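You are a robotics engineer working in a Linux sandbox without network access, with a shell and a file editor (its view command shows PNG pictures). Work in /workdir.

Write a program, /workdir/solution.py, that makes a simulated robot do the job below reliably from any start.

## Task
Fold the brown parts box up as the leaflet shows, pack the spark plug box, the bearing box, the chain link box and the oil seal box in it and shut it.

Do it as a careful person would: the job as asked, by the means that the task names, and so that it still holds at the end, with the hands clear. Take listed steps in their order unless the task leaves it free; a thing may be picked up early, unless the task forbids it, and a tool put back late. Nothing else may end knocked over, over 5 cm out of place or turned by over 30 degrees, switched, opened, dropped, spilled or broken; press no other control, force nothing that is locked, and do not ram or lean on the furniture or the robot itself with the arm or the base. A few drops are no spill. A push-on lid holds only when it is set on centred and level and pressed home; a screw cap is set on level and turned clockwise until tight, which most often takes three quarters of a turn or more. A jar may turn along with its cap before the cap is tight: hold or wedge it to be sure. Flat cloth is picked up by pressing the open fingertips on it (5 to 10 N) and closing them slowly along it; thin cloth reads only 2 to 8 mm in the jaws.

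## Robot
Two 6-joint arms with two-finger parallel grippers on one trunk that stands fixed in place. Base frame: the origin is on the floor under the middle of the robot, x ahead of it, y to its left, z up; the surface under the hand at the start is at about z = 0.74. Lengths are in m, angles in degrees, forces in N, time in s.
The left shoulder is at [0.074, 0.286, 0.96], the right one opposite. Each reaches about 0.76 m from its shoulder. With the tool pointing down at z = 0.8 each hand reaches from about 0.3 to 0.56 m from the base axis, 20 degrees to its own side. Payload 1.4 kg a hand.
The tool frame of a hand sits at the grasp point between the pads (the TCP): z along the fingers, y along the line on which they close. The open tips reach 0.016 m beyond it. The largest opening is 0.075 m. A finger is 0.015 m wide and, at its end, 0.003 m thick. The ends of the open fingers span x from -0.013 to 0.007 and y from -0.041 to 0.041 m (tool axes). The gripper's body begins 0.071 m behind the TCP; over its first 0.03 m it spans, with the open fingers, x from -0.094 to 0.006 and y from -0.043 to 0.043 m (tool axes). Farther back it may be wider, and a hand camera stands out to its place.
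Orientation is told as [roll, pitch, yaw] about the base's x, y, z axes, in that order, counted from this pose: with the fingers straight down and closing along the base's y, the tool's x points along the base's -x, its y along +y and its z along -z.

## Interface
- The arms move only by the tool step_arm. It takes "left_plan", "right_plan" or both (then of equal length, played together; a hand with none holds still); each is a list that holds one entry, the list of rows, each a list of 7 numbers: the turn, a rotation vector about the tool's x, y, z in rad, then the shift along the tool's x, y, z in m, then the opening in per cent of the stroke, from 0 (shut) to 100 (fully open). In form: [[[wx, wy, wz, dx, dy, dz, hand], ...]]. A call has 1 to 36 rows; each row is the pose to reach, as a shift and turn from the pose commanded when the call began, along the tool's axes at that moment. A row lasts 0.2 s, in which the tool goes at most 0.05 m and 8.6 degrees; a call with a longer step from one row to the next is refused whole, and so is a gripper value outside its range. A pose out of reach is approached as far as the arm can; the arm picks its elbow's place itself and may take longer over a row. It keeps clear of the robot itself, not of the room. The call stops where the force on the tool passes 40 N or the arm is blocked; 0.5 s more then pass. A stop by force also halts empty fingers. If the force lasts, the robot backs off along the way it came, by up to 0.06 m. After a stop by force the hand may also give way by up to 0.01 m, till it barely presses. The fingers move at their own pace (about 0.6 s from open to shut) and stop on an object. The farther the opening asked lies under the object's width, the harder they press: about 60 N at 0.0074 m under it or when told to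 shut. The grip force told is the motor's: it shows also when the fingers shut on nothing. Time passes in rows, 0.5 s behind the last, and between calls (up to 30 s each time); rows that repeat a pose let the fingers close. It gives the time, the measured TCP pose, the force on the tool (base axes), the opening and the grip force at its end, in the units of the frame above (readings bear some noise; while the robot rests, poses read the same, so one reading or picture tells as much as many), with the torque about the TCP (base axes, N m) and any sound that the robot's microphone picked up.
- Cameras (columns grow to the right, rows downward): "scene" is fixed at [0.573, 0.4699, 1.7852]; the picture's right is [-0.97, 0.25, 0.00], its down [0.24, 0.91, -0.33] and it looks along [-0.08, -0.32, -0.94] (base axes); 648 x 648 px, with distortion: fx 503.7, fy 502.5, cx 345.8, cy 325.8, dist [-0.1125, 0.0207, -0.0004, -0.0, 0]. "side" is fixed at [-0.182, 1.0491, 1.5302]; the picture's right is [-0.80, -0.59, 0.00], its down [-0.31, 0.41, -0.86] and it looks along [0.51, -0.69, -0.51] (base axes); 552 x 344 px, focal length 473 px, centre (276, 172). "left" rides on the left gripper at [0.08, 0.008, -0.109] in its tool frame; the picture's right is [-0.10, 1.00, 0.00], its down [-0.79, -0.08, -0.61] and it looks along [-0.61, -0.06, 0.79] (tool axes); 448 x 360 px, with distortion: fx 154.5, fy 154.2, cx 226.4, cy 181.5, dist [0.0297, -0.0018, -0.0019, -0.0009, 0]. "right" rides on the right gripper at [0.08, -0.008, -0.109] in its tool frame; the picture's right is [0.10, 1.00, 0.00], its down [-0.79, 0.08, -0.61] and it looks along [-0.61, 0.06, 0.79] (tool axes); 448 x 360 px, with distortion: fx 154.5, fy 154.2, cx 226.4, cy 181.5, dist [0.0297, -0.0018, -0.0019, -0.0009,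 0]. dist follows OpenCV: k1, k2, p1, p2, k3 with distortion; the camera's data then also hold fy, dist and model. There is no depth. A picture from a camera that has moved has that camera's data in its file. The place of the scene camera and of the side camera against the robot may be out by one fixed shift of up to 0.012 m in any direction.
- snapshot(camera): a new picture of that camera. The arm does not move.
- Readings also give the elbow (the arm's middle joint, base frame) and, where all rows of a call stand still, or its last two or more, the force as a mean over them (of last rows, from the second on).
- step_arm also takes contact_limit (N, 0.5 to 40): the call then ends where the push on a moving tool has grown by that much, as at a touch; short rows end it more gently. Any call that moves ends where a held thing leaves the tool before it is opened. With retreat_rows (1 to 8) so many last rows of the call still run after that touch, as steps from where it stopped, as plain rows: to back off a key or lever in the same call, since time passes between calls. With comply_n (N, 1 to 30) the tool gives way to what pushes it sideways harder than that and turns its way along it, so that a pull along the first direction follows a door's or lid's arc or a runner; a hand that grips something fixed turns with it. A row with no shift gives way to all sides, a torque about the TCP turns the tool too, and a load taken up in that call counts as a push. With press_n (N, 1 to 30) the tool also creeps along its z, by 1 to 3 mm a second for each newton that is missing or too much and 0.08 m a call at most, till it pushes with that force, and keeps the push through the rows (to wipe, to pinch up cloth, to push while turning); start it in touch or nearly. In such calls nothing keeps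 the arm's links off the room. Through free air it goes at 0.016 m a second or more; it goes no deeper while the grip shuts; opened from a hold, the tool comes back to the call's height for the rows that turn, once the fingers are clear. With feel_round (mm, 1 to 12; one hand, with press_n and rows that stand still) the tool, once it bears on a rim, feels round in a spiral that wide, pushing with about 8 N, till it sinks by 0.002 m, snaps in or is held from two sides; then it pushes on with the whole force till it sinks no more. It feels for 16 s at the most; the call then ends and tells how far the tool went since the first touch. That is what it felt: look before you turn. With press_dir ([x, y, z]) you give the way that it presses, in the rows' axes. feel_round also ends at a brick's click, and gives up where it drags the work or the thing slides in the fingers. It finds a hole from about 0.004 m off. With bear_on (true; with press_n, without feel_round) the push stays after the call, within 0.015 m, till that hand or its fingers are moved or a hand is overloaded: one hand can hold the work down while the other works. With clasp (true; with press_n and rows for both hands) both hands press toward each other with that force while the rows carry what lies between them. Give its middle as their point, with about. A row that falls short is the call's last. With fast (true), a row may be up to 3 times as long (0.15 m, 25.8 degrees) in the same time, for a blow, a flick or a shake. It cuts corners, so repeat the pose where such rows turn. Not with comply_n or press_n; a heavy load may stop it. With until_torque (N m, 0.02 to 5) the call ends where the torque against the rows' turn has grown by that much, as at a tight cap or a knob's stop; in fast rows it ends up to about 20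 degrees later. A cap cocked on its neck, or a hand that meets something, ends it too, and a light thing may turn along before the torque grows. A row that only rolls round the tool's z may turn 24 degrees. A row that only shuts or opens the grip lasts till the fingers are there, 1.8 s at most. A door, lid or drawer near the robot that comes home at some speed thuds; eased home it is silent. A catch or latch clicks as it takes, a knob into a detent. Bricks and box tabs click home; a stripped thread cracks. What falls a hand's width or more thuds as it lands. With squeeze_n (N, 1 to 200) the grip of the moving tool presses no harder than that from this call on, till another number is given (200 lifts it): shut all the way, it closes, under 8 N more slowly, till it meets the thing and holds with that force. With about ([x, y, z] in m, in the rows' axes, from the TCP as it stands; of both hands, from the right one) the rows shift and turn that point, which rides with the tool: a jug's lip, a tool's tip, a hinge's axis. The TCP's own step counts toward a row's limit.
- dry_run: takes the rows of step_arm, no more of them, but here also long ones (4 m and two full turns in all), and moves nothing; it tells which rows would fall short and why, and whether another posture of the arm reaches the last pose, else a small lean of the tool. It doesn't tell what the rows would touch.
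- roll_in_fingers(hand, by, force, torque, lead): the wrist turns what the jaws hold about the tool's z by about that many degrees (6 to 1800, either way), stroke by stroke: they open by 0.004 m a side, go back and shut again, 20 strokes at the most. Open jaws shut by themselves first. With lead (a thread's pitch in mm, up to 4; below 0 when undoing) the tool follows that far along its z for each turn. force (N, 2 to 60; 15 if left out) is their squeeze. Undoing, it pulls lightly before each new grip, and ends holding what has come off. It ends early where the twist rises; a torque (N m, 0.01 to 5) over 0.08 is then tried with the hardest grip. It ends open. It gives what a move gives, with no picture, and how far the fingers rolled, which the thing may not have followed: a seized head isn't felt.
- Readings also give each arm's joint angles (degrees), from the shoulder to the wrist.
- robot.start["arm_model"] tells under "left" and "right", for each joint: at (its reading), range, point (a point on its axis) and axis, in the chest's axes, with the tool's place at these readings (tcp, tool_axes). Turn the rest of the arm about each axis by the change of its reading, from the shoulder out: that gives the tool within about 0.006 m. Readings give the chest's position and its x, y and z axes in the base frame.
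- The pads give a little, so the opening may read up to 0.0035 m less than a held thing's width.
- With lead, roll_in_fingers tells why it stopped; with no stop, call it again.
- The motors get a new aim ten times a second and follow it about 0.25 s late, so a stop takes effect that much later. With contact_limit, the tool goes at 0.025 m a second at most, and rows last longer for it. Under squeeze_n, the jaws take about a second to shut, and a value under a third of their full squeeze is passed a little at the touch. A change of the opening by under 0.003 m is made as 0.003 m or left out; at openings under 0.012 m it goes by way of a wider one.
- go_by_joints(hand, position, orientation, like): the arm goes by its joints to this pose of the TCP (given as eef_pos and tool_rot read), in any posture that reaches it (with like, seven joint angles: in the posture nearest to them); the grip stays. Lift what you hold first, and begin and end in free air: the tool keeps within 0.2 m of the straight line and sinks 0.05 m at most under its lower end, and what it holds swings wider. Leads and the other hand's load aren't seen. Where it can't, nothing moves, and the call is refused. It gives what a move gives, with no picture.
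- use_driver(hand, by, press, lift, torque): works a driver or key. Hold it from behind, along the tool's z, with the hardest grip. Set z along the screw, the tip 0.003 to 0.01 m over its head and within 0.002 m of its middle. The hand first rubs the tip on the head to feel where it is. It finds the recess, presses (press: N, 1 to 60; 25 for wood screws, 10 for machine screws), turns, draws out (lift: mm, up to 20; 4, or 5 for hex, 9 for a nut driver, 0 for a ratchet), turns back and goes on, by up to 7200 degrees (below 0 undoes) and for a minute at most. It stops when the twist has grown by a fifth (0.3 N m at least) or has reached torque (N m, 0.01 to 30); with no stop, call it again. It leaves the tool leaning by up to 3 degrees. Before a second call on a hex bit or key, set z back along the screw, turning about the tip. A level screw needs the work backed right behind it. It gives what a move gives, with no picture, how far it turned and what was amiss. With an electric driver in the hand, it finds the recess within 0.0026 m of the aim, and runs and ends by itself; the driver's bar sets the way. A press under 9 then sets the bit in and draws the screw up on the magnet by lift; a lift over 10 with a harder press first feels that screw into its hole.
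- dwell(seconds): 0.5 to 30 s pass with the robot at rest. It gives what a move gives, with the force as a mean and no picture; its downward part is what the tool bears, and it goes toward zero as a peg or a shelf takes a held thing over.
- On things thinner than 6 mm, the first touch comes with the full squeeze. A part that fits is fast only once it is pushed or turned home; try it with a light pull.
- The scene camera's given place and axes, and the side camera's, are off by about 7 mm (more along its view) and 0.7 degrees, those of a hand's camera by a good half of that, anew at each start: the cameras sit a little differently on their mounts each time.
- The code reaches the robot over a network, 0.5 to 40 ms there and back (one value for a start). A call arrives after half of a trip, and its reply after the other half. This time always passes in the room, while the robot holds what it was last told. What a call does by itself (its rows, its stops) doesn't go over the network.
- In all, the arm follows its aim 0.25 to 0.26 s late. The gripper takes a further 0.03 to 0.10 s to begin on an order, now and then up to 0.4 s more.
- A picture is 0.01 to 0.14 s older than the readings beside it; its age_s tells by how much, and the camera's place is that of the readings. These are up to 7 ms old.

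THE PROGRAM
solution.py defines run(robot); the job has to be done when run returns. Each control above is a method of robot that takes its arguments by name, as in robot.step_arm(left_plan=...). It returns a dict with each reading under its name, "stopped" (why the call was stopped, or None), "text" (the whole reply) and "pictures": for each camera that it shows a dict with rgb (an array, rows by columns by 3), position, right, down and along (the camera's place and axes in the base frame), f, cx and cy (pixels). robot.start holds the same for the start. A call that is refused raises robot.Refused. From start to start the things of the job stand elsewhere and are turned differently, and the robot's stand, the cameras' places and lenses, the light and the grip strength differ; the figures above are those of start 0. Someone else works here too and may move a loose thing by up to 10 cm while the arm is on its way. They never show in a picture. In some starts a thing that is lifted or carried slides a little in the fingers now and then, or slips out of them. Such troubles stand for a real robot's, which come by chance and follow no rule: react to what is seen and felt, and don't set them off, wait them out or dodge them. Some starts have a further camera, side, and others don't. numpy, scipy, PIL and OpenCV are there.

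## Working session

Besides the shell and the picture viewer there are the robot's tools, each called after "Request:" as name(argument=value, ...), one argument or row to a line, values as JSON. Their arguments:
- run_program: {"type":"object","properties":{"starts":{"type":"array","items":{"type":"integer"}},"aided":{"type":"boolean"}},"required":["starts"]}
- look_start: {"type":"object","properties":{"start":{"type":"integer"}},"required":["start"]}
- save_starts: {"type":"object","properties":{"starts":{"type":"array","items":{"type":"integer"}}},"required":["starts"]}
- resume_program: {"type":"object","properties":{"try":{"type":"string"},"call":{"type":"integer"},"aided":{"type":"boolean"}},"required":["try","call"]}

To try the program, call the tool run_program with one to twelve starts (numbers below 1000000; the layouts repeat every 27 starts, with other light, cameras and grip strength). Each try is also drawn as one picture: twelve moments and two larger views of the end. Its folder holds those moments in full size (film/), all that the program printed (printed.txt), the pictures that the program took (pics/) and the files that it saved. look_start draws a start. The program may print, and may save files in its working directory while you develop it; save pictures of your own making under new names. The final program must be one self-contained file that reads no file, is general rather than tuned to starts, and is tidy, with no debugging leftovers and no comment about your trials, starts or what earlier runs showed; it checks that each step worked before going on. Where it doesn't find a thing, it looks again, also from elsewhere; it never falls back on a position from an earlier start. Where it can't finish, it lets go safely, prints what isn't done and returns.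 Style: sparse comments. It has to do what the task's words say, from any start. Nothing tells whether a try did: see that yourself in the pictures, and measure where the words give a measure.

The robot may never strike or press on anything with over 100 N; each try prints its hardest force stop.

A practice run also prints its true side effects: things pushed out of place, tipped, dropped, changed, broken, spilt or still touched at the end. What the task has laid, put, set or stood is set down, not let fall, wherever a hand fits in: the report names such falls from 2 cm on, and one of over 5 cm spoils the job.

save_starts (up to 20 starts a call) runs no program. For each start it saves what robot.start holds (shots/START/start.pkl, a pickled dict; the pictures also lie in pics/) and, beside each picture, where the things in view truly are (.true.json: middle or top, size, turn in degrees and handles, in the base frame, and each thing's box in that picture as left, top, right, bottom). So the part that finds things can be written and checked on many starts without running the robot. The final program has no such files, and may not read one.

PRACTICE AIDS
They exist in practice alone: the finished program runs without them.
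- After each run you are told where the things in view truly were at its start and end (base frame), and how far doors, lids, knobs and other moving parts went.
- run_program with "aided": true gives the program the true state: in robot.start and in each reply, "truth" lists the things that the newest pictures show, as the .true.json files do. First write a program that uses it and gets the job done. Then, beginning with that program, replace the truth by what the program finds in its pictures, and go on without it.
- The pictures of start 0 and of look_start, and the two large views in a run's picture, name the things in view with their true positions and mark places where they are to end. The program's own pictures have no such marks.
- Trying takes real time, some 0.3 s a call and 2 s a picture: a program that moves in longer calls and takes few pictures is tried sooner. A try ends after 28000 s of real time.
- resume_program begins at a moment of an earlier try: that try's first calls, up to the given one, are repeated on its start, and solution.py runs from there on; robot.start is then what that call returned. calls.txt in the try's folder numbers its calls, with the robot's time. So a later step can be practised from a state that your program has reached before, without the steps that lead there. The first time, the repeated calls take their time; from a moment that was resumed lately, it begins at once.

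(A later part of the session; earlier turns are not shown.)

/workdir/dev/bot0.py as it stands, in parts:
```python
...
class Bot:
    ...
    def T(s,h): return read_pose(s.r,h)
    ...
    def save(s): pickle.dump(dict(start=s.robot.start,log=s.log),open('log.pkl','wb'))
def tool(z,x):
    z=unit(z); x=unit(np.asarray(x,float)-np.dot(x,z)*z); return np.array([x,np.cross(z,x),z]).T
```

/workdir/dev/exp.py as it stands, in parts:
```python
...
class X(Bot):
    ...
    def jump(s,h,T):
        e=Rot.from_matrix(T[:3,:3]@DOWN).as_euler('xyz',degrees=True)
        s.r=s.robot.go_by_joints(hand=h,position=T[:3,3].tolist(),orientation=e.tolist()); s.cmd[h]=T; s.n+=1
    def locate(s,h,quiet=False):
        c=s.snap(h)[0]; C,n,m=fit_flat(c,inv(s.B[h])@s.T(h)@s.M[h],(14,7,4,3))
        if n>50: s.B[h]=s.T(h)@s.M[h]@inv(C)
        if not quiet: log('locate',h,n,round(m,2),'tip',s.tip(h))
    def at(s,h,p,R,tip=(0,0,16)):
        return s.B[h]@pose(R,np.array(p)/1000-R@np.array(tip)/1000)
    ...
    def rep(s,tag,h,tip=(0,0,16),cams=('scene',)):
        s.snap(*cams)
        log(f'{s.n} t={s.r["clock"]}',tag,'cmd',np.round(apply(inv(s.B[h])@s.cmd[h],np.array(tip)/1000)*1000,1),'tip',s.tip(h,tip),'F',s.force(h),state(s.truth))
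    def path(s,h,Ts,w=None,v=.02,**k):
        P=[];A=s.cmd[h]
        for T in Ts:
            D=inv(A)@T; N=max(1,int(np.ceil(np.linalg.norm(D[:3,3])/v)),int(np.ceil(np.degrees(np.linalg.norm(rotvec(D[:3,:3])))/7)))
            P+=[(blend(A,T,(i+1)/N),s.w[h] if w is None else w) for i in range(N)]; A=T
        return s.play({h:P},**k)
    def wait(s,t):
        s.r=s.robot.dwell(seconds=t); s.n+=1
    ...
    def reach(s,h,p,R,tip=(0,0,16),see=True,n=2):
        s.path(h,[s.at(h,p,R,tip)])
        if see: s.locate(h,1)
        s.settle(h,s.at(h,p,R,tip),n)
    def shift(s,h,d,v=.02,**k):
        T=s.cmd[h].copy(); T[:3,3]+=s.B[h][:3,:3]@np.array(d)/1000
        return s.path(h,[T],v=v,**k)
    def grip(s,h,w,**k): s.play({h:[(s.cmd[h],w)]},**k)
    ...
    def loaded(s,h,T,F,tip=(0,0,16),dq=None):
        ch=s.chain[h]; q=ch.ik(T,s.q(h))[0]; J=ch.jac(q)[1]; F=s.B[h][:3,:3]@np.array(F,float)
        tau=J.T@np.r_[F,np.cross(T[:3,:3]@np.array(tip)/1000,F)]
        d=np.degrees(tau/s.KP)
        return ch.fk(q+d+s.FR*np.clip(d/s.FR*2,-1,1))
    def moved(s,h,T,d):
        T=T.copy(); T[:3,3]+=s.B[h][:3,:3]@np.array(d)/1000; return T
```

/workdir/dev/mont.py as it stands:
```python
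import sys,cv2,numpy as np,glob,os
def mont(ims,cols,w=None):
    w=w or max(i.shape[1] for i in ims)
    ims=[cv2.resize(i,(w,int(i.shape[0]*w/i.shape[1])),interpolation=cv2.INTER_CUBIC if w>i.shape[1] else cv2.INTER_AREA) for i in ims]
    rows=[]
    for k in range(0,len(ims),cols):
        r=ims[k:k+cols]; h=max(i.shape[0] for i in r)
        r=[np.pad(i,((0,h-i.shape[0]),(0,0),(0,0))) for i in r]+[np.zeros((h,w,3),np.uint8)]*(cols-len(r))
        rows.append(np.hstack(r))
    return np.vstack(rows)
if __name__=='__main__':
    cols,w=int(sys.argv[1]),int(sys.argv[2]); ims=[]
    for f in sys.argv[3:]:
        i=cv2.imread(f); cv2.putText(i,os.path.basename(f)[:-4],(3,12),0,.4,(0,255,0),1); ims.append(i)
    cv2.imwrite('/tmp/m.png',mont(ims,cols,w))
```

```bash
cd /workdir/dev; cat base.py bot0.py exp.py
```

```text
import time
import numpy as np
import cv2
from scipy.spatial.transform import Rotation as Rot

DOWN = np.diag([-1.0, 1.0, -1.0])
HANDS = ("left", "right")
np.set_printoptions(precision=4, suppress=True, linewidth=200)

def vec(*a): return np.array(a, float)
def unit(v): return np.asarray(v, float) / np.linalg.norm(v)
def rot(axis, deg): return Rot.from_rotvec(unit(axis) * np.radians(deg)).as_matrix()
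def rx(d): return rot((1, 0, 0), d)
def ry(d): return rot((0, 1, 0), d)
def rz(d): return rot((0, 0, 1), d)
def rotvec(R): return Rot.from_matrix(R).as_rotvec()
def pose(R=None, p=(0, 0, 0)):
    T = np.eye(4)
    if R is not None: T[:3, :3] = R
    T[:3, 3] = p
    return T
def inv(T): return pose(T[:3, :3].T, -T[:3, :3].T @ T[:3, 3])
def apply(T, p): return np.asarray(p, float) @ T[:3, :3].T + T[:3, 3]
def blend(A, B, t):
    return pose(A[:3, :3] @ Rot.from_rotvec(t * rotvec(A[:3, :3].T @ B[:3, :3])).as_matrix(), A[:3, 3] + t * (B[:3, 3] - A[:3, 3]))
def read_pose(r, h):
    return pose(Rot.from_euler("xyz", r[h + "_tool_rot"], degrees=True).as_matrix() @ DOWN, r[h + "_eef_pos"])

class Chain:
    def __init__(self, start, h):
        m = start["arm_model"][h]
        keep = [0, 1, 3, 4, 5, 6]
        self.at = np.array(m["at"])[keep]
        self.lim = np.array(m["range"])[keep]
        chest = np.array(start["chest position"])
        self.pt = np.array(m["point"])[keep] + chest
        self.ax = np.array([unit(m["axis"][i]) for i in keep])
        u, _, v = np.linalg.svd(np.array(m["tool_axes"]).T)
        self.T0 = pose(u @ v, np.array(m["tcp"]) + chest)
    def fk(self, q, full=False):
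        T = np.eye(4); pts = []; axs = []; Ts=[]
        for i in range(6):
            pts.append(apply(T, self.pt[i])); axs.append(T[:3, :3] @ self.ax[i])
            R = cv2.Rodrigues(self.ax[i] * np.radians(q[i] - self.at[i]))[0]
            T = T @ pose(R, self.pt[i] - R @ self.pt[i]); Ts.append(T)
        T = T @ self.T0
        return (T, np.array(pts), np.array(axs)) if full else T
    def jac(self, q):
        T, P, A = self.fk(q, True)
        return T, np.vstack([np.cross(A, T[:3, 3] - P).T, A.T])
    def ik(self, T, q=None, n=60, margin=0):
        q = np.array(self.at if q is None else q, float)
        W = np.array([1, 1, 1, .2, .2, .2])
        for _ in range(n):
            F, J = self.jac(q)
            e = np.r_[T[:3, 3] - F[:3, 3], cv2.Rodrigues(T[:3, :3] @ F[:3, :3].T)[0].ravel()] * W
            if np.linalg.norm(e) < 1e-4: break
            J = J * W[:, None]
            d = np.degrees(np.linalg.solve(J.T @ J + 1e-4 * np.eye(6), J.T @ e))
            q = np.clip(q + d * min(1, 25 / np.abs(d).max()), self.lim[:, 0] + margin, self.lim[:, 1] - margin)
        return q, np.linalg.norm(e)

def project(cam, P, T=None):
    T = cam_pose(cam) if T is None else T
    c = (np.asarray(P, float) - T[:3, 3]) @ T[:3, :3]
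    z = np.maximum(c[..., 2], 1e-4)
    x, y = c[..., 0] / z, c[..., 1] / z
    k1, k2, p1, p2, k3 = cam.get("dist", np.zeros(5))
    r2 = np.minimum(x * x + y * y, 5)
    s = 1 + r2 * (k1 + r2 * (k2 + r2 * k3))
    u = x * s + 2 * p1 * x * y + p2 * (r2 + 2 * x * x)
    v = y * s + p1 * (r2 + 2 * y * y) + 2 * p2 * x * y
    return np.stack([cam["cx"] + cam["f"] * u, cam["cy"] + cam.get("fy", cam["f"]) * v], -1)
def cam_pose(cam):
    u, _, v = np.linalg.svd(np.array([cam["right"], cam["down"], cam["along"]], float).T)
    return pose(u @ v, cam["position"])
import pickle
from base import *
class Bot:
    def __init__(s,robot,start=None):
        s.robot=robot; s.r=robot.start
        s.chain={h:Chain(start or robot.start,h) for h in HANDS}
        s.cmd={h:read_pose(s.r,h) for h in HANDS}
        s.w={h:100*min(1,s.r[h+'_width']/.075) for h in HANDS}
        s.log=[]; s.n=0
    def q(s,h): return np.array(s.r[h+'_joint angles'])[[0,1,3,4,5,6]]
    def T(s,h): return read_pose(s.r,h)
    def play(s,paths,**k):
        """paths: hand -> list of (T,w)"""
        N=len(next(iter(paths.values())))
        for i0 in range(0,N,36):
            a={}
            for h,P in paths.items():
                rows=[]
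                for T,w in P[i0:i0+36]:
                    D=inv(s.cmd[h])@T
                    rows.append([*map(float,rotvec(D[:3,:3])),*map(float,D[:3,3]),float(w)])
                a[h+'_plan']=[rows]
            s.r=s.robot.step_arm(**a,**k); s.n+=1
            for h,P in paths.items():
                s.cmd[h],s.w[h]=P[i0:i0+36][-1]
            s.log.append(dict(kind='move',n=s.n,r={k:v for k,v in s.r.items() if k!='pictures'},cmd={h:s.cmd[h].copy() for h in HANDS},hands=list(paths)))
            extra=[l for l in s.r['text'].split('\n') if not l.startswith(('left_','right_','clock','chest','left joints','right joints'))]
            if extra: print('   #',s.n,extra)
            if s.r['stopped']:
                for h in paths: s.cmd[h]=s.T(h)
                break
        return s.r
    def go(s,v=.03,n=None,hold=0,w=None,**goal):
        k={a:goal.pop(a) for a in list(goal) if a not in HANDS}
        N=1
        for h,T in goal.items():
            D=inv(s.cmd[h])@T
            N=max(N,int(np.ceil(np.linalg.norm(D[:3,3])/v)),int(np.ceil(np.degrees(np.linalg.norm(rotvec(D[:3,:3])))/7)))
        N=n or N
        return s.play({h:[(blend(s.cmd[h],T,min(1,(i+1)/N)),s.w[h] if w is None else w) for i in range(N+hold)] for h,T in goal.items()},**k)
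    def snap(s,*cams):
        out=[]
        for c in cams:
            r=s.robot.snapshot(camera=c); s.n+=1
            s.log.append(dict(kind='pic',n=s.n,cam=c,pic=r['pictures'][c],truth=r.get('truth'),r={k:v for k,v in s.r.items() if k!='pictures'}))
            out.append(r['pictures'][c]); s.truth=r.get('truth')
        return out
    def save(s): pickle.dump(dict(start=s.robot.start,log=s.log),open('log.pkl','wb'))
def tool(z,x):
    z=unit(z); x=unit(np.asarray(x,float)-np.dot(x,z)*z); return np.array([x,np.cross(z,x),z]).T
from bot0 import *
from fing import *
from tmpl import truth_pose
import builtins
SH={'inner wall':'in','wall top':'top','front wall':'fw','right front ear':'rfe','left front ear':'lfe','right side':'rs','left side':'ls','back wall':'bw','right back ear':'rbe','left back ear':'lbe','lid':'lid','lid flap':'flap','left lid wing':'lw','right lid wing':'rw'}
def log(*a):
    with open('log.txt','a') as f: builtins.print(*a,file=f)
def state(truth):
    o=''
    for t in truth or []:
        if t['name']=='brown parts box': o=f"box {t['centre']} {t['yaw']:.0f} t{t['tilt']} "+o
        if 'now' in t and abs(t['now'])>.4: o+=f" {SH[t['name'][16:]]}={t['now']:.0f}"
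    return o
class X(Bot):
    def __init__(s,robot):
        super().__init__(robot)
        s.B0=truth_pose(robot.start['truth']); s.B={h:s.B0 for h in HANDS}; s.M={}; s.M0={}
        for h in HANDS:
            c=s.r['pictures'][h]; s.M0[h]=inv(s.T(h))@cam_pose(c)
            s.M[h]=fit_mount([(c,s.r[h+'_width'])],s.M0[h])[0]
    def jump(s,h,T):
        e=Rot.from_matrix(T[:3,:3]@DOWN).as_euler('xyz',degrees=True)
        s.r=s.robot.go_by_joints(hand=h,position=T[:3,3].tolist(),orientation=e.tolist()); s.cmd[h]=T; s.n+=1
    def locate(s,h,quiet=False):
        c=s.snap(h)[0]; C,n,m=fit_flat(c,inv(s.B[h])@s.T(h)@s.M[h],(14,7,4,3))
        if n>50: s.B[h]=s.T(h)@s.M[h]@inv(C)
        if not quiet: log('locate',h,n,round(m,2),'tip',s.tip(h))
    def at(s,h,p,R,tip=(0,0,16)):
        return s.B[h]@pose(R,np.array(p)/1000-R@np.array(tip)/1000)
    def tip(s,h,tip=(0,0,16)): return np.round(apply(inv(s.B[h])@s.T(h),np.array(tip)/1000)*1000,1)
    def force(s,h): return np.round(np.array(s.r[h+'_force'])@s.B[h][:3,:3],1)
    def rep(s,tag,h,tip=(0,0,16),cams=('scene',)):
        s.snap(*cams)
        log(f'{s.n} t={s.r["clock"]}',tag,'cmd',np.round(apply(inv(s.B[h])@s.cmd[h],np.array(tip)/1000)*1000,1),'tip',s.tip(h,tip),'F',s.force(h),state(s.truth))
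    def path(s,h,Ts,w=None,v=.02,**k):
        P=[];A=s.cmd[h]
        for T in Ts:
            D=inv(A)@T; N=max(1,int(np.ceil(np.linalg.norm(D[:3,3])/v)),int(np.ceil(np.degrees(np.linalg.norm(rotvec(D[:3,:3])))/7)))
            P+=[(blend(A,T,(i+1)/N),s.w[h] if w is None else w) for i in range(N)]; A=T
        return s.play({h:P},**k)
    def wait(s,t):
        s.r=s.robot.dwell(seconds=t); s.n+=1
    FR=np.array([.08,.27,.12,.6,.62,.6])
    def settle(s,h,T,n=3,tol=.001):
        ch=s.chain[h]; qt,e=ch.ik(T,s.q(h))
        for i in range(n):
            M=s.T(h)
            if np.linalg.norm(apply(M,(0,0,.016))-apply(T,(0,0,.016)))<tol: break
            q=ch.ik(M,s.q(h))[0]; qc=ch.ik(s.cmd[h],q)[0]; e=qt-q
            slack=qc-q
            push=np.sign(e)*np.maximum(s.FR,slack*np.sign(e))
            qn=np.where(np.abs(e)>.12,qt+push,qc)
            s.go(**{h:ch.fk(qn)})
    def reach(s,h,p,R,tip=(0,0,16),see=True,n=2):
        s.path(h,[s.at(h,p,R,tip)])
        if see: s.locate(h,1)
        s.settle(h,s.at(h,p,R,tip),n)
    def shift(s,h,d,v=.02,**k):
        T=s.cmd[h].copy(); T[:3,3]+=s.B[h][:3,:3]@np.array(d)/1000
        return s.path(h,[T],v=v,**k)
    def grip(s,h,w,**k): s.play({h:[(s.cmd[h],w)]},**k)
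    KP=np.array([350,350,300,50,20,15.])
    def loaded(s,h,T,F,tip=(0,0,16),dq=None):
        ch=s.chain[h]; q=ch.ik(T,s.q(h))[0]; J=ch.jac(q)[1]; F=s.B[h][:3,:3]@np.array(F,float)
        tau=J.T@np.r_[F,np.cross(T[:3,:3]@np.array(tip)/1000,F)]
        d=np.degrees(tau/s.KP)
        return ch.fk(q+d+s.FR*np.clip(d/s.FR*2,-1,1))
    def moved(s,h,T,d):
        T=T.copy(); T[:3,3]+=s.B[h][:3,:3]@np.array(d)/1000; return T
```

```bash
cd /workdir/dev; cat flatfit.py fing.py tmpl.py view.py; ls ../start0/pics; cat ../start0/pics/000_scene.json
```

```text
from base import *
from scipy.ndimage import map_coordinates
from scipy.optimize import least_squares
HALF=[(0,301),(77,301),(87,257),(92.5,255),(93,250),(135,234),(135,177),(121,152),(106,134),(96,128),None,(100,127.5),(136,127.5),(146,110),(146,68),(148,68),(148,-68),(145,-68),(145,-112),(135,-129),(100,-129),None,(92,-131),(90,-180),(70,-180),None,(68,-184),(38,-184),None,(34,-180),(0,-180),None,(71,-63),(34,-63),None,(34,-69),(71,-69)]
HALF=HALF[:-5]+[(34,-62.5),(71,-62.5),None,(71,-67.5),(34,-67.5)][::-1]
def flat_edges(step=5):
    P=[];N=[]
    for a,b in zip(HALF,HALF[1:]):
        if a is None or b is None: continue
        a,b=np.array(a,float),np.array(b,float); L=np.linalg.norm(b-a)
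        if L<8: continue
        t=(b-a)/L; n=np.array([-t[1],t[0]])
        for s in np.linspace(3,L-3,max(2,int(L/step))):
            for m in (1,-1):
                P.append([(a+s*t)[0]*m,(a+s*t)[1],2.5]); N.append([n[0]*m,n[1],0])
    return np.array(P)/1000,np.array(N)
FP,FN=flat_edges()
def brown(rgb):
    f=rgb.astype('f4'); return (f[...,0]-f[...,2])/(f.sum(-1)+30)
def delta(x): return pose(cv2.Rodrigues(np.array(x[:3],float))[0],x[3:])
def fit_flat(cam,C,ranges=(25,14,7,4,3)):
    """C: camera pose in box frame"""
    F=cv2.GaussianBlur(brown(cam['rgb']),(0,0),.7); V=cam['rgb'].mean(-1); H,W=F.shape
    dark=cv2.dilate(cv2.morphologyEx((V<60).astype('u1'),cv2.MORPH_OPEN,np.ones((5,5))),np.ones((5,5)))
    for rg in ranges:
        uv=project(cam,FP,C); t=np.cross(FN,[0,0,1]); d=project(cam,FP+t*1e-3,C)-uv; d/=np.linalg.norm(d,axis=1)[:,None]+1e-9
        n=np.c_[-d[:,1],d[:,0]]; n*=np.sign(((project(cam,FP+FN*1e-3,C)-uv)*n).sum(1))[:,None]
        ok=(((FP-C[:3,3])@C[:3,2])>.03)&(uv[:,0]>3)&(uv[:,0]<W-4)&(uv[:,1]>3)&(uv[:,1]<H-4)
        s=np.arange(-rg-1,rg+1.1,.5); X=uv[:,None]+s[None,:,None]*n[:,None]
        prof=map_coordinates(F,[X[...,1],X[...,0]],order=1,mode='nearest'); D=map_coordinates(dark,[X[...,1],X[...,0]],order=0,mode='nearest')
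        g=(prof[:,:-4]-prof[:,4:])*(D[:,2:-2]==0); k=g.argmax(1); i=np.arange(len(k)); ok&=(g[i,k]>.025)&(k>0)&(k<g.shape[1]-1)
        k=np.clip(k,1,g.shape[1]-2); off=s[2:-2][k]+.25*(g[i,k+1]-g[i,k-1])/(2*g[i,k]-g[i,k-1]-g[i,k+1]+1e-9)
        tgt=(uv+off[:,None]*n)[ok]; nn=n[ok]; P=FP[ok]
        if ok.sum()<12: return C,0,9
        f=lambda x: np.r_[((project(cam,P,C@delta(x))-tgt)*nn).sum(1),x[:3]*10,x[3:]*50]
        r=least_squares(f,np.zeros(6),loss='cauchy',f_scale=max(.5,rg/5)); C=C@delta(r.x)
    e=np.abs(r.fun[:-6]); return C,int((e<1).sum()),float(np.median(e))
from flatfit import *
# finger outline (mm): x, thickness beyond the pad, z
OUTER=np.array([(8.4,1.35,14),(8.5,2.65,8),(8.6,3.9,0),(8.7,4.95,-6),(8.8,5.85,-12),(8.9,8.65,-20),(9,12.35,-29),(9.1,15.95,-38)],float)
INNER=np.array([(-6.1,0,13),(-11.4,0,7),(-16.6,0,1),(-20.6,0,-5),(-24.4,0,-11),(-28.3,0,-17),(-32.2,0,-23)],float)
TIPZ=np.array([17.])
def finger_pts(w,OUTER=OUTER,INNER=INNER,TIPZ=TIPZ):
    P=[];N=[];Tn=[];idx=[]
    for sg in (1,-1):
        for k,(L,n) in enumerate(((OUTER,1),(INNER,-1))):
            if k and w<.04: continue
            for i in range(len(L)-1):
                for t in (0,.33,.66):
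                    p=L[i]+t*(L[i+1]-L[i]); d=unit(L[i+1]-L[i])
                    P.append((p[0],sg*(w*500+p[1]),p[2])); Tn.append((d[0],sg*d[1],d[2])); N.append((0,sg*n,0))
        for y in (.9,1.3):
            P.append((6,sg*(w*500+y),TIPZ[0])); Tn.append((0,1,0)); N.append((0,0,1))
    return np.array(P)/1000,np.array(Tn,float),np.array(N,float)
def edge_targets(cam,C,P,Tn,N,rg):
    V=np.log(cv2.GaussianBlur(cam['rgb'].astype('f4').mean(-1),(0,0),.5)+60)
    V=cv2.GaussianBlur(cam['rgb'].astype('f4').mean(-1),(0,0),.5)
    uv=project(cam,P,C); d=project(cam,P+Tn*1e-3,C)-uv; d/=np.linalg.norm(d,axis=1)[:,None]
    n=np.c_[-d[:,1],d[:,0]]; n*=np.sign(((project(cam,P+N*1e-3,C)-uv)*n).sum(1))[:,None]
    s=np.arange(-rg-1,rg+1.1,.5); X=uv[:,None]+s[None,:,None]*n[:,None]
    prof=map_coordinates(V,[X[...,1],X[...,0]],order=1,mode='nearest')
    g=prof[:,4:]-prof[:,:-4]; k=g.argmax(1); i=np.arange(len(k)); ok=(g[i,k]>18)&(k>0)&(k<g.shape[1]-1)
    k=np.clip(k,1,g.shape[1]-2); off=s[2:-2][k]+.25*(g[i,k+1]-g[i,k-1])/(2*g[i,k]-g[i,k-1]-g[i,k+1]+1e-9)
    return uv+off[:,None]*n,n,ok
def fit_mount(pics,C0,model=()):
    """pics: [(cam,width)], C0: camera in tool frame as read -> true"""
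    x=np.zeros(6)
    for rg in (10,6,3,2):
        obs=[]
        for c,w in pics:
            P,Tn,N=finger_pts(w,*model); t,n,ok=edge_targets(c,C0@delta(x),P,Tn,N,rg); obs.append((c,P,t,n,ok))
        f=lambda x: np.concatenate([((project(c,P[ok],C0@delta(x))-t[ok])*n[ok]).sum(1) for c,P,t,n,ok in obs]+[x[:3]/.004*.7,x[3:]/.004*.3])
        r=least_squares(f,x,loss='soft_l1',f_scale=.4); x=r.x
    return C0@delta(x),x,obs,np.median(np.abs(r.fun[:-6]))
if __name__=='__main__':
    import pickle
    D=[]
    for s in range(40):
        d=pickle.load(open(f'../shots/{s}/start.pkl','rb'))
        for h in HANDS: D.append(([(d['pictures'][h],d[h+'_width'])],inv(read_pose(d,h))@cam_pose(d['pictures'][h])))
    L=pickle.load(open('/workdir/runs/004_start0/log.pkl','rb')); L5=pickle.load(open('/workdir/runs/005_start0/log.pkl','rb'))
    e=[e for e in L['log'] if e['kind']=='pic' and e['cam']=='left'][2]; e5=[e for e in L5['log'] if e['kind']=='pic' and e['cam']=='left'][0]
    both=([(e['pic'],e['r']['left_width']),(e5['pic'],0.)],D[0][1])
    O,I,Z=OUTER.copy(),INNER.copy(),TIPZ.copy()
    for it in range(5):
        R=[fit_mount(*d,(O,I,Z)) for d in D]; X=np.array([r[1] for r in R]); print('mean',np.median(X,0)*1000,'sd',X.std(0)*1000,'res',np.median([r[3] for r in R]))
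        xm=np.median(X,0); Cs=[d[1]@delta(r[1]-xm) for d,r in zip(D,R)]
        def mk(v):
            o,i=O.copy(),I.copy(); o[:,1]+=v[:8]; i[:,0]+=v[8:15]; return o,i,Z+v[15]
        def f(v):
            P=finger_pts(.0751,*mk(v))[0]
            return np.concatenate([((project(r[2][0][0],P,C)-r[2][0][2])*r[2][0][3]).sum(1)[r[2][0][4]] for r,C in zip(R,Cs)])
        O,I,Z=mk(least_squares(f,np.zeros(16),loss='soft_l1',f_scale=.3).x)
        print(O[:,1],I[:,0],Z)
    for p in (both[0][:1],both[0][1:],both[0],D[0][0]):
        C,x,obs,m=fit_mount(p,both[1],(O,I,Z)); print(x*1000,m,(C[:3,3]-both[1][:3,3])*1000)
import json,pickle
from base import *
def truth_pose(things):
    T={t['name']:t for t in things}
    b=T['brown parts box']; a=np.radians(b['yaw'])
    loc={'back wall':(0,71.6),'front wall':(0,-71.6),'inner wall':(0,-129.4),'left back ear':(-122.8,68.2),'left front ear':(-122.8,-68.2),'right back ear':(122.8,68.2),'right front ear':(122.8,-68.2),'left side':(-96.5,0),'right side':(96.5,0),'wall top':(0,-122.7)}
    A=[(0,0)];B=[b['centre'][:2]]
    for n,l in loc.items():
        t=T.get('brown parts box '+n)
        if t and (n.endswith('side') or n in('back wall','front wall') or all(abs(x.get('now',0))<1 for x in things)): A.append(np.array(l)/1000);B.append(t['pivot'][:2])
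    A=np.array(A,float);B=np.array(B);a0,b0=A.mean(0),B.mean(0)
    if len(A)>2:
        H=(A-a0).T@(B-b0); a=np.arctan2(H[0,1]-H[1,0],H[0,0]+H[1,1])
    R=rz(np.degrees(a)); return pose(R,np.r_[b0-R[:2,:2]@a0,.74])
if __name__=='__main__':
    S=2.4
    xs=np.arange(-170,170,1/S); ys=np.arange(320,-200,-1/S)
    G=np.stack([*np.meshgrid(xs,ys),np.full((len(ys),len(xs)),2.8)],-1)/1000
    ims=[]
    for s in range(40):
        d=pickle.load(open(f'../shots/{s}/start.pkl','rb')); c=d['pictures']['scene']
        B=truth_pose(json.load(open(f'../shots/{s}/pics/000_scene.true.json'))['things'])
        uv=project(c,apply(B,G)).astype('f4')
        ims.append(cv2.remap(c['rgb'],uv[...,0],uv[...,1],cv2.INTER_CUBIC).astype('f4'))
    def feat(i): return cv2.GaussianBlur(np.clip((i[...,0]-i[...,2])/(i.sum(-1)+30),0.04,.18),(0,0),3)
    ref=np.median([feat(i) for i in ims],0)
    for it in range(2):
        out=[];Ws=[]
        for i in ims:
            W=np.eye(2,3,dtype='f4')
            try: cc,W=cv2.findTransformECC(ref.astype('f4'),feat(i),W,cv2.MOTION_AFFINE,(3,40,1e-4),None,1)
            except Exception: continue
            if cc>.85: out.append(cv2.warpAffine(i,W,i.shape[1::-1],flags=cv2.WARP_INVERSE_MAP|cv2.INTER_LINEAR)); Ws.append(W)
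        ref=np.median([feat(i) for i in out],0); print(len(out),np.mean(Ws,0))
    m=np.median([o/np.median(o[300:900,300:500],axis=(0,1))*np.array([200,160,110]) for o in out],0)
    m=np.clip(m+1.5*(m-cv2.GaussianBlur(m,(0,0),4)),0,255).astype('u1')[...,::-1].copy()
    for x in range(-160,170,20):
        u=int((x+170)*S); cv2.line(m,(u,0),(u,12),(255,255,255)); cv2.putText(m,str(x),(u-14,24),0,.35,(255,255,255))
    for y in range(-180,320,20):
        v=int((320-y)*S); cv2.line(m,(0,v),(12,v),(255,255,255)); cv2.putText(m,str(y),(14,v+4),0,.35,(255,255,255))
    cv2.imwrite('/tmp/m.png',m)
import sys,glob,os,cv2
from mont import mont
# usage: view.py [run] cam n0 n1 cols width [x0 y0 x1 y1]
a=sys.argv[1:]
run=a.pop(0) if a[0][0].isdigit() else ''
d=sorted(glob.glob(f'/workdir/runs/{run}*'),key=os.path.getmtime)[-1]
cams=a[0].split(','); ims=[]
sel=None
if ',' in a[1] or a[2]=='-': sel=[int(x) for x in a[1].split(',') if x]
for f in sorted(glob.glob(d+'/pics/*.png'),key=lambda f:int(os.path.basename(f).split('_')[0])):
    n,c=os.path.basename(f)[:-4].split('_'); n=int(n)
    if c in cams and (n in sel if sel else int(a[1])<=n<=int(a[2])):
        i=cv2.imread(f)
        if len(a)>5: x0,y0,x1,y1=map(int,a[5:9]); i=i[y0:y1,x0:x1]
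        w=int(a[4]); i=cv2.resize(i,(w,i.shape[0]*w//i.shape[1]),interpolation=cv2.INTER_CUBIC)
        cv2.putText(i,f'{n} {c}',(3,14),0,.5,(0,255,0),1); ims.append(i)
cv2.imwrite('/tmp/m.png',mont(ims[:24],int(a[3]))); print(d,len(ims))
000_left.json
000_left.png
000_right.json
000_right.png
000_scene.json
000_scene.png
000_side.json
000_side.png
{"position": [0.573, 0.4699, 1.7852], "right": [-0.9677, 0.2521, 0.0], "down": [0.2381, 0.9138, -0.3291], "along": [-0.083, -0.3184, -0.9443], "f": 503.7, "cx": 345.8, "cy": 325.8, "fy": 502.5, "dist": [-0.1125, 0.0207, -0.0004, -0.0, 0], "model": "radial", "age_s": 0.065}
```

View /workdir/start0/pics/000_scene.png

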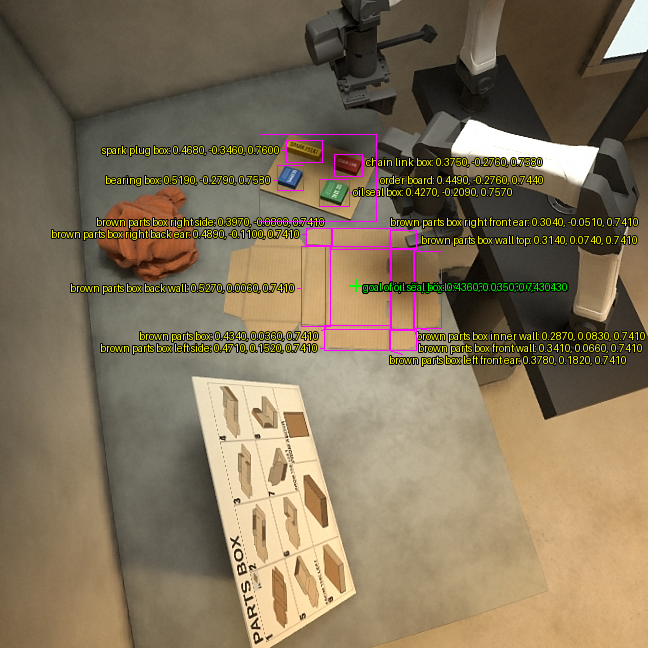

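View /workdir/start0/pics/000_side.png

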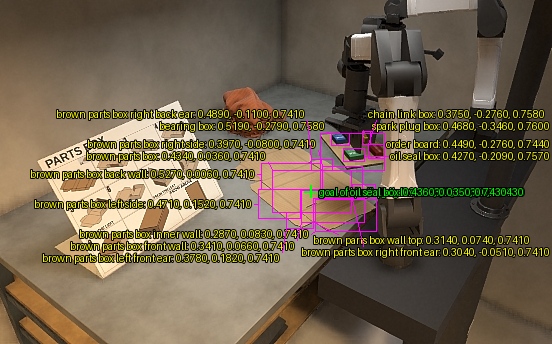

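```bash
cd /workdir; cat runs/010_start0/log.txt; ls runs/010_start0 runs/010_start0/film; python -c "
import json
d=json.load(open('shots/0/pics/000_scene.true.json'))
for t in d['things']: print(t)
print({k:v for k,v in d.items() if k!='things'})
"
```

```text
locate left 212 0.28 tip [-152.9  -46.9   78.9]
locate right 166 0.24 tip [ 39.2 -15.3  65.8]
13 t=9.3 r cmd [ 46.4 -26.9 -14.7] tip [ 26.  -24.5   1.1] F [-0.6  2.7 19.8] box [0.434, 0.036, 0.741] -108 t0 
19 t=12.2 l cmd [-152.6  -42.    12.3] tip [-152.1  -42.9   11.1] F [-0.7  5.4 -1.6] box [0.434, 0.036, 0.741] -108 t0 
22 t=13.1 down cmd [-153.3  -41.6    1.3] tip [-152.5  -43.2    4.3] F [-0.9  0.9  8.1] box [0.434, 0.036, 0.741] -108 t0 
25 t=13.9 in cmd [-143.6  -44.6    3.9] tip [-152.6  -43.2    4.9] F [-5.   6.6  3.6] box [0.434, 0.036, 0.741] -108 t0 
28 t=14.7 in cmd [-135.8  -45.9    5. ] tip [-152.5  -43.2    5.1] F [-7.   6.4  4.9] box [0.434, 0.036, 0.741] -108 t0 
31 t=15.5 in cmd [-128.5  -46.6    5.2] tip [-146.3  -43.2    4.7] F [-5.7 -1.4  5.2] box [0.434, 0.036, 0.741] -108 t0 
34 t=16.4 a3 cmd [-125.3  -45.4   10.3] tip [-145.8  -43.1    5.8] F [-7.5  8.  -2.2] box [0.434, 0.036, 0.741] -108 t0 
37 t=17.2 a6 cmd [-125.2  -45.7   12.3] tip [-145.9  -43.     6.3] F [-7.5  7.1 -5.3] box [0.434, 0.036, 0.741] -108 t0 
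40 t=18.0 a10 cmd [-124.9  -46.    15. ] tip [-145.6  -43.1    8.6] F [-7.8  5.5 -3.7] box [0.434, 0.036, 0.741] -108 t0  ls=3
43 t=18.8 a15 cmd [-124.4  -46.2   18.3] tip [-145.6  -43.2   11.8] F [-7.4  8.6 -3.6] box [0.434, 0.036, 0.741] -108 t0  ls=6
46 t=19.6 a20 cmd [-123.6  -46.2   21.6] tip [-144.9  -43.    14.3] F [-7.6  1.  -5.4] box [0.434, 0.036, 0.741] -108 t0  ls=9
49 t=20.4 a30 cmd [-121.4  -45.8   28.5] tip [-143.4  -42.7   20.3] F [-7.4  0.6 -6.9] box [0.434, 0.036, 0.741] -108 t0  ls=16
52 t=21.2 a45 cmd [-116.4  -44.8   37.7] tip [-122.9  -44.6   33. ] F [-0.8  3.  -3.8] box [0.434, 0.036, 0.741] -108 t0  ls=6
55 t=22.0 a60 cmd [-109.7  -44.    44.7] tip [-110.3  -44.4   40.9] F [ 0.3  0.1 -4.5] box [0.434, 0.036, 0.741] -108 t0  ls=6
58 t=22.8 (48, 0, 40) cmd [-98.3 -43.2  44.7] tip [-97.5 -45.6  42.4] F [-1.1  5.4 -3.9] box [0.434, 0.036, 0.741] -108 t0  ls=6
61 t=23.6 (62, 0, 40) cmd [-84.3 -43.2  44.7] tip [-84.7 -46.4  42.4] F [-0.8 -1.6 -1.7] box [0.434, 0.036, 0.741] -108 t0  ls=6
64 t=24.6 off cmd [-109.3  -43.2   74.7] tip [-108.5  -40.7   69.9] F [ 0.1  1.2 -2.9] box [0.434, 0.036, 0.741] -108 t0  ls=6
66 t=30.1 wait cmd [-109.3  -43.2   74.7] tip [-108.3  -43.2   71. ] F [ 0.3  3.1 -3.1] box [0.434, 0.036, 0.741] -108 t0  ls=6
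68 t=35.7 wait cmd [-109.3  -43.2   74.7] tip [-108.3  -43.2   71. ] F [-0.3  3.1 -3.1] box [0.434, 0.036, 0.741] -108 t0  ls=6
70 t=41.3 wait cmd [-109.3  -43.2   74.7] tip [-108.3  -43.2   71. ] F [ 0.8  3.  -3.4] box [0.434, 0.036, 0.741] -108 t0  ls=6
runs/010_start0:
calls.txt
film
film.png
log.pkl
log.txt
pics
printed.txt
solution.py

runs/010_start0/film:
00_0s.png
01_9s.png
02_14s.png
03_16s.png
04_17s.png
05_19s.png
06_21s.png
07_23s.png
08_25s.png
09_30s.png
10_41s.png
11_41s.png
{'name': 'brown parts box', 'centre': [0.434, 0.036, 0.741], 'size': [0.193, 0.143, 0.003], 'yaw': -108.0, 'tilt': 0, 'foot_top_z': [0.74, 0.743], 'box': [325, 246, 391, 329]}
{'name': 'spark plug box', 'centre': [0.468, -0.346, 0.76], 'size': [0.023, 0.088, 0.022], 'yaw': 53.0, 'tilt': 0, 'foot_top_z': [0.749, 0.771], 'box': [286, 140, 322, 162]}
{'name': 'brown parts box inside', 'top': [0.436, 0.035, 0.743], 'size': [0.166, 0.106], 'yaw': -108.0}
{'name': 'bearing box', 'centre': [0.519, -0.279, 0.758], 'size': [0.046, 0.046, 0.018], 'yaw': 53.0, 'tilt': 0, 'foot_top_z': [0.749, 0.767], 'box': [277, 165, 303, 190]}
{'name': 'chain link box', 'centre': [0.375, -0.276, 0.758], 'size': [0.036, 0.06, 0.018], 'yaw': 53.0, 'tilt': 0, 'foot_top_z': [0.749, 0.767], 'box': [334, 154, 362, 176]}
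{'name': 'oil seal box', 'centre': [0.427, -0.209, 0.757], 'size': [0.05, 0.054, 0.017], 'yaw': 53.0, 'tilt': 0, 'foot_top_z': [0.749, 0.766], 'box': [319, 179, 349, 206]}
{'name': 'brown parts box inner wall', 'centre': [0.287, 0.083, 0.741], 'handles': [[0.27, 0.088, 0.741]], 'moves': 'turns', 'axis': [0.3, 0.95, 0.0], 'pivot': [0.311, 0.075, 0.741], 'now': -0.0, 'shut_open': [90.0, 0.0], 'box': [417, 251, 441, 328]}
{'name': 'brown parts box wall top', 'centre': [0.314, 0.074, 0.741], 'moves': 'turns', 'axis': [0.3, 0.95, 0.0], 'pivot': [0.317, 0.073, 0.741], 'now': -0.0, 'shut_open': [90.0, 0.0], 'box': [413, 251, 417, 328]}
{'name': 'brown parts box front wall', 'centre': [0.341, 0.066, 0.741], 'moves': 'turns', 'axis': [0.3, 0.95, 0.0], 'pivot': [0.366, 0.058, 0.741], 'now': -0.0, 'shut_open': [90.0, 0.0], 'box': [390, 248, 414, 330]}
{'name': 'brown parts box right front ear', 'centre': [0.304, -0.051, 0.741], 'handles': [[0.284, -0.04, 0.741]], 'moves': 'turns', 'axis': [0.3, 0.95, 0.0], 'pivot': [0.332, -0.06, 0.741], 'now': -0.0, 'shut_open': [90.0, 0.0], 'box': [390, 230, 416, 249]}
{'name': 'brown parts box right side', 'centre': [0.397, -0.08, 0.741], 'moves': 'turns', 'axis': [-0.95, 0.3, 0.0], 'pivot': [0.405, -0.056, 0.741], 'now': 0.0, 'shut_open': [90.0, 0.0], 'box': [331, 228, 390, 249]}
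{'name': 'brown parts box left front ear', 'centre': [0.378, 0.182, 0.741], 'handles': [[0.353, 0.179, 0.741]], 'moves': 'turns', 'axis': [0.3, 0.95, 0.0], 'pivot': [0.406, 0.174, 0.741], 'now': -0.0, 'shut_open': [90.0, 0.0], 'box': [389, 329, 416, 350]}
{'name': 'order board', 'centre': [0.449, -0.276, 0.744], 'size': [0.18, 0.24, 0.009], 'yaw': 53.0, 'tilt': 0, 'foot_top_z': [0.74, 0.749], 'box': [259, 134, 376, 221]}
{'name': 'brown parts box left side', 'centre': [0.471, 0.152, 0.741], 'moves': 'turns', 'axis': [0.95, -0.3, 0.0], 'pivot': [0.463, 0.128, 0.741], 'now': 0.0, 'shut_open': [90.0, 0.0], 'box': [324, 325, 390, 350]}
{'name': 'brown parts box back wall', 'centre': [0.527, 0.006, 0.741], 'moves': 'turns', 'axis': [-0.3, -0.95, 0.0], 'pivot': [0.502, 0.014, 0.741], 'now': -0.0, 'shut_open': [90.0, 0.0], 'box': [301, 246, 330, 326]}
{'name': 'brown parts box right back ear', 'centre': [0.489, -0.11, 0.741], 'handles': [[0.511, -0.112, 0.741]], 'moves': 'turns', 'axis': [-0.3, -0.95, 0.0], 'pivot': [0.462, -0.102, 0.741], 'now': 0.0, 'shut_open': [90.0, 0.0], 'box': [306, 228, 332, 245]}
{'time_s': 0.0}
```

```bash
cd /workdir; cat > solution.py <<'E'
import sys
sys.path.insert(0,'/workdir/dev')
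from exp import *
def lean(a): return tool((np.sin(np.radians(a)),0.0,-np.cos(np.radians(a))),(0,-1,0))
def run(robot):
    b=X(robot); h='left'
    Rr=tool((-.3,.1,-.97),(0,-1,0)); Rl=lean(12)
    tl=(0,-15*np.sign(Rl[0,1]),16)
    b.jump('left',b.at('left',(-165,-35,70),Rl,tl)); b.jump('right',b.at('right',(60,-20,70),Rr))
    b.grip('left',40); b.grip('right',0)
    b.locate('left'); b.locate('right')
    b.reach('right',(55,-20,8),Rr)
    b.shift('right',(0,0,-6)); b.path('right',[b.loaded('right',b.T('right'),(0,0,-18))]); b.rep('r','right')
    b.reach('left',(-152,-35,12),Rl,tl); b.locate('left',1); b.rep('l','left',tl)
    b.shift('left',(0,0,-12)); b.locate('left',1); b.rep('down','left',tl)
    for F in ((5,0,-1),(10,0,-1)):
        b.path(h,[b.loaded(h,b.moved(h,b.T(h),(1,0,0)),F,tl)]); b.locate('left',1); b.rep('in','left',tl)
    T0=b.T(h)
    def arc(a):
        c,s=np.cos(np.radians(a)),np.sin(np.radians(a))
        return b.loaded(h,b.moved(h,T0,(51.5*(1-c),0,51.5*s)),(10,0,3),tl)
    for A in ((0,3,6,9),(12,15,18),(21,24,27),(30,33,36)):
        b.path(h,[arc(a) for a in A]); b.rep(f'a{A[-1]}','left',tl,cams=('left','scene'))
    b.path(h,[b.moved(h,b.T(h),(-12,0,0))]); b.rep('off','left',tl,cams=('left','scene'))
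    Rl=lean(35)
    b.path(h,[b.at(h,(-158,-35,12),Rl,tl)]); b.rep('low','left',tl,cams=('left','scene'))
    b.path(h,[b.at(h,(-140,-35,12),Rl,tl)],v=.008); b.rep('under','left',tl,cams=('left','scene'))
    def P(a,r=38,o=0):
        c,s=np.cos(np.radians(a)),np.sin(np.radians(a))
        return b.at(h,(-96.5-r*c,-35,5+r*s),Rl,tl)
    a0=15
    for a in (45,70,90,110,130,150):
        b.path(h,[P(x) for x in np.arange(a0,a+1,5)]); b.rep(f'push{a}','left',tl,cams=('left','scene'))
        a0=max(15,a-50)
        b.path(h,[P(x) for x in np.arange(a,a0-1,-10)]); b.rep(f'rel','left',tl,cams=('scene',))
    b.wait(10); b.rep('wait','left',tl,cams=('left','scene','side'))
    b.save()
E
```

```text
(no output)
```

Request:
run_program(
  starts=[0],
  aided=true,
)

```text
start 0: the program ran to its end; ended at 63 s after 83 calls; force stops 0; side effects: pk box is still touched; pk box left side is still touched; picture: runs/011_start0/film.png
truly, at the start (base frame, m): brown parts box middle [0.434, 0.036, 0.741], turned -108.0 degrees; spark plug box middle [0.468, -0.346, 0.76], turned 53.0 degrees; brown parts box inside top [0.436, 0.035, 0.743], turned -108.0 degrees; bearing box middle [0.519, -0.279, 0.758], turned 53.0 degrees; chain link box middle [0.375, -0.276, 0.758], turned 53.0 degrees; oil seal box middle [0.427, -0.209, 0.757], turned 53.0 degrees; brown parts box inner wall middle [0.287, 0.083, 0.741], turned to -0.0 degrees (shut 90.0, open 0.0); brown parts box wall top middle [0.314, 0.074, 0.741], turned to -0.0 degrees (shut 90.0, open 0.0); brown parts box front wall middle [0.341, 0.066, 0.741], turned to -0.0 degrees (shut 90.0, open 0.0); brown parts box right front ear middle [0.304, -0.051, 0.741], turned to -0.0 degrees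 (shut 90.0, open 0.0); brown parts box right side middle [0.397, -0.08, 0.741], turned to 0.0 degrees (shut 90.0, open 0.0); brown parts box left front ear middle [0.378, 0.182, 0.741], turned to -0.0 degrees (shut 90.0, open 0.0); order board middle [0.449, -0.276, 0.744], turned 53.0 degrees; brown parts box left side middle [0.471, 0.152, 0.741], turned to 0.0 degrees (shut 90.0, open 0.0); brown parts box back wall middle [0.527, 0.006, 0.741], turned to -0.0 degrees (shut 90.0, open 0.0); brown parts box right back ear middle [0.489, -0.11, 0.741], turned to 0.0 degrees (shut 90.0, open 0.0)
truly, at the end (base frame, m): brown parts box middle [0.434, 0.035, 0.741], turned -108.0 degrees; spark plug box middle [0.468, -0.346, 0.76], turned 53.0 degrees; brown parts box inside top [0.436, 0.035, 0.743], turned -108.0 degrees; bearing box middle [0.519, -0.279, 0.758], turned 53.0 degrees; chain link box middle [0.375, -0.276, 0.758], turned 53.0 degrees; oil seal box middle [0.427, -0.209, 0.757], turned 53.0 degrees; brown parts box left side middle [0.462, 0.122, 0.767], turned to 101.7 degrees (shut 90.0, open 0.0); brown parts box left front ear middle [0.37, 0.153, 0.767], turned to -0.9 degrees (shut 90.0, open 0.0); brown parts box right side middle [0.396, -0.081, 0.742], turned to 0.0 degrees (shut 90.0, open 0.0); brown parts box right front ear middle [0.304, -0.051, 0.742], turned to -0.0 degrees (shut 90.0, open 0.0); brown parts box front wall middle [0.341, 0.065, 0.741], turned to 0.0 degrees (shut 90.0, open 0.0); brown parts box wall top middle [0.314, 0.074, 0.742], turned to -0.0 degrees (shut 90.0, open 0.0); brown parts box right back ear middle [0.488, -0.11, 0.742], turned to 0.0 degrees (shut 90.0, open 0.0); brown parts box left back ear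 middle [0.554, 0.093, 0.767], turned to -0.9 degrees (shut 90.0, open 0.0); brown parts box back wall middle [0.527, 0.005, 0.741], turned to 0.0 degrees (shut 90.0, open 0.0); brown parts box inner wall middle [0.287, 0.083, 0.742], turned to -0.0 degrees (shut 90.0, open 0.0)
truly, parts that move: brown parts box inner wall turns from 90 (shut) to 0 (open) degrees: -0 at the start, -0 to -0 on the way, -0 at the end; brown parts box wall top turns from 90 (shut) to 0 (open) degrees: -0 at the start, -0 to -0 on the way, -0 at the end; brown parts box front wall turns from 90 (shut) to 0 (open) degrees: -0 at the start, -0 to -0 on the way, 0 at the end; brown parts box right front ear turns from 90 (shut) to 0 (open) degrees: -0 at the start, -0 to -0 on the way, -0 at the end; brown parts box right side turns from 90 (shut) to 0 (open) degrees: 0 at the start, 0 to 0 on the way, 0 at the end; brown parts box left front ear turns from 90 (shut) to 0 (open) degrees: -0 at the start, -4.8 to -0 on the way, -0.9 at the end; brown parts box left side turns from 90 (shut) to 0 (open) degrees: 0 at the start, 0 to 137.6 on the way, 101.7 at the end; brown parts box back wall turns from 90 (shut) to 0 (open) degrees: -0 at the start, -0 to -0 on the way, 0 at the end
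```

```bash
cd /workdir; cat $(ls -dt runs/*|head -1)/log.txt
```

```text
locate left 211 0.29 tip [-152.6  -35.9   78.2]
locate right 167 0.27 tip [ 67.1 -14.7  67. ]
13 t=8.8 r cmd [ 80.1 -25.5 -12.2] tip [ 60.4 -22.2   1.7] F [ 0.7 -0.3 18.8] box [0.434, 0.036, 0.741] -108 t0 
19 t=11.9 l cmd [-152.8  -35.9   10.3] tip [-151.6  -34.4   11.2] F [ 0.9 -7.2  1. ] box [0.434, 0.036, 0.741] -108 t0 
22 t=12.8 down cmd [-152.8  -36.4   -1.4] tip [-151.2  -37.3    3.2] F [-1.3 -1.1  6.7] box [0.434, 0.036, 0.741] -108 t0 
25 t=13.6 in cmd [-137.9  -39.1    4.5] tip [-147.7  -37.     4.9] F [-1.7 -5.4  4.5] box [0.434, 0.036, 0.741] -108 t0 
28 t=14.4 in cmd [-123.   -40.7    6. ] tip [-146.4  -37.1    4.7] F [-10.5   7.2   6. ] box [0.434, 0.036, 0.741] -108 t0 
31 t=15.9 a9 cmd [-119.9  -38.3   20.6] tip [-145.7  -36.5   12.2] F [-9.5  0.2 -4.8] box [0.434, 0.036, 0.741] -108 t0  ls=6
34 t=17.1 a18 cmd [-118.1  -38.3   28.5] tip [-144.2  -36.3   19.4] F [-10.3   0.1  -5.3] box [0.434, 0.036, 0.741] -108 t0  ls=15
37 t=18.2 a27 cmd [-115.   -38.3   36.1] tip [-128.7  -37.1   30.1] F [-0.3  2.6 -3.9] box [0.434, 0.036, 0.741] -108 t0  ls=5
40 t=19.6 a36 cmd [-110.8  -38.3   43.1] tip [-114.   -38.    38.9] F [-1.2  4.  -3.2] box [0.434, 0.036, 0.741] -108 t0  ls=5
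43 t=20.3 off cmd [-126.   -38.    38.9] tip [-125.9  -37.1   38.5] F [ 1.2 -7.8  1.4] box [0.434, 0.036, 0.741] -108 t0  ls=5
46 t=21.5 low cmd [-158.  -35.   12.] tip [-163.2  -32.     8.4] F [ 2.1 -5.7  1.3] box [0.434, 0.036, 0.741] -108 t0  ls=5
49 t=22.7 under cmd [-140.  -35.   12.] tip [-147.1  -38.9    7. ] F [-6.   7.9 -3.6] box [0.434, 0.036, 0.741] -108 t0  ls=6
52 t=24.7 push45 cmd [-123.4  -35.    31.9] tip [-142.   -38.    21.9] F [-9.9  6.7 -4.7] box [0.434, 0.036, 0.741] -108 t0  ls=23
54 t=26.1 rel cmd [-133.2  -35.    14.8] tip [-146.   -38.6   11. ] F [-1.  -7.7  1.9] box [0.434, 0.036, 0.741] -108 t0  ls=12
57 t=29.1 push70 cmd [-109.5  -35.    40.7] tip [-130.5  -36.7   31. ] F [-8.7  7.5 -3. ] box [0.434, 0.036, 0.741] -108 t0  ls=42
59 t=30.9 rel cmd [-132.2  -35.    18. ] tip [-138.   -37.3   17.4] F [ 0.9 -7.8  2.5] box [0.434, 0.036, 0.741] -108 t0  ls=27
62 t=34.4 push90 cmd [-96.5 -35.   43. ] tip [-109.9  -35.6   36.1] F [-8.3  8.  -1.2] box [0.434, 0.035, 0.741] -108 t0  ls=68
64 t=36.2 rel cmd [-125.6  -35.    29.4] tip [-129.3  -35.3   27.4] F [ 1.2 -8.   2.2] box [0.434, 0.035, 0.741] -108 t0  ls=44
67 t=39.8 push110 cmd [-83.5 -35.   40.7] tip [-94.3 -34.6  36.1] F [-6.4  7.   0.6] box [0.434, 0.035, 0.741] -108 t0  ls=97
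69 t=41.6 rel cmd [-115.5  -35.    37.9] tip [-119.1  -33.2   36.4] F [ 2.5 -7.4  1.2] box [0.434, 0.035, 0.741] -108 t0  ls=61
72 t=45.2 push130 cmd [-72.1 -35.   34.1] tip [-81.1 -34.9  32.5] F [-6.   1.2  2.4] box [0.434, 0.035, 0.741] -108 t0  ls=121
74 t=47.0 rel cmd [-103.1  -35.    42.4] tip [-107.3  -33.8   41.2] F [ 2.4 -8.5  1.3] box [0.434, 0.035, 0.741] -108 t0  ls=80
77 t=50.5 push150 cmd [-63.6 -35.   24. ] tip [-73.2 -35.6  26.1] F [-7.9 -1.   9.5] box [0.434, 0.035, 0.741] -108 t0  ls=138 lfe=-5 lbe=-5
79 t=52.3 rel cmd [-89.9 -35.   42.4] tip [-92.9 -35.5  37.5] F [-0.5  0.3 -3. ] box [0.434, 0.035, 0.741] -108 t0  ls=102 lfe=-1 lbe=-1
83 t=62.9 wait cmd [-89.9 -35.   42.4] tip [-93.1 -35.6  37.6] F [-0.5 -1.  -3.5] box [0.434, 0.035, 0.741] -108 t0  ls=102 lfe=-1 lbe=-1
```

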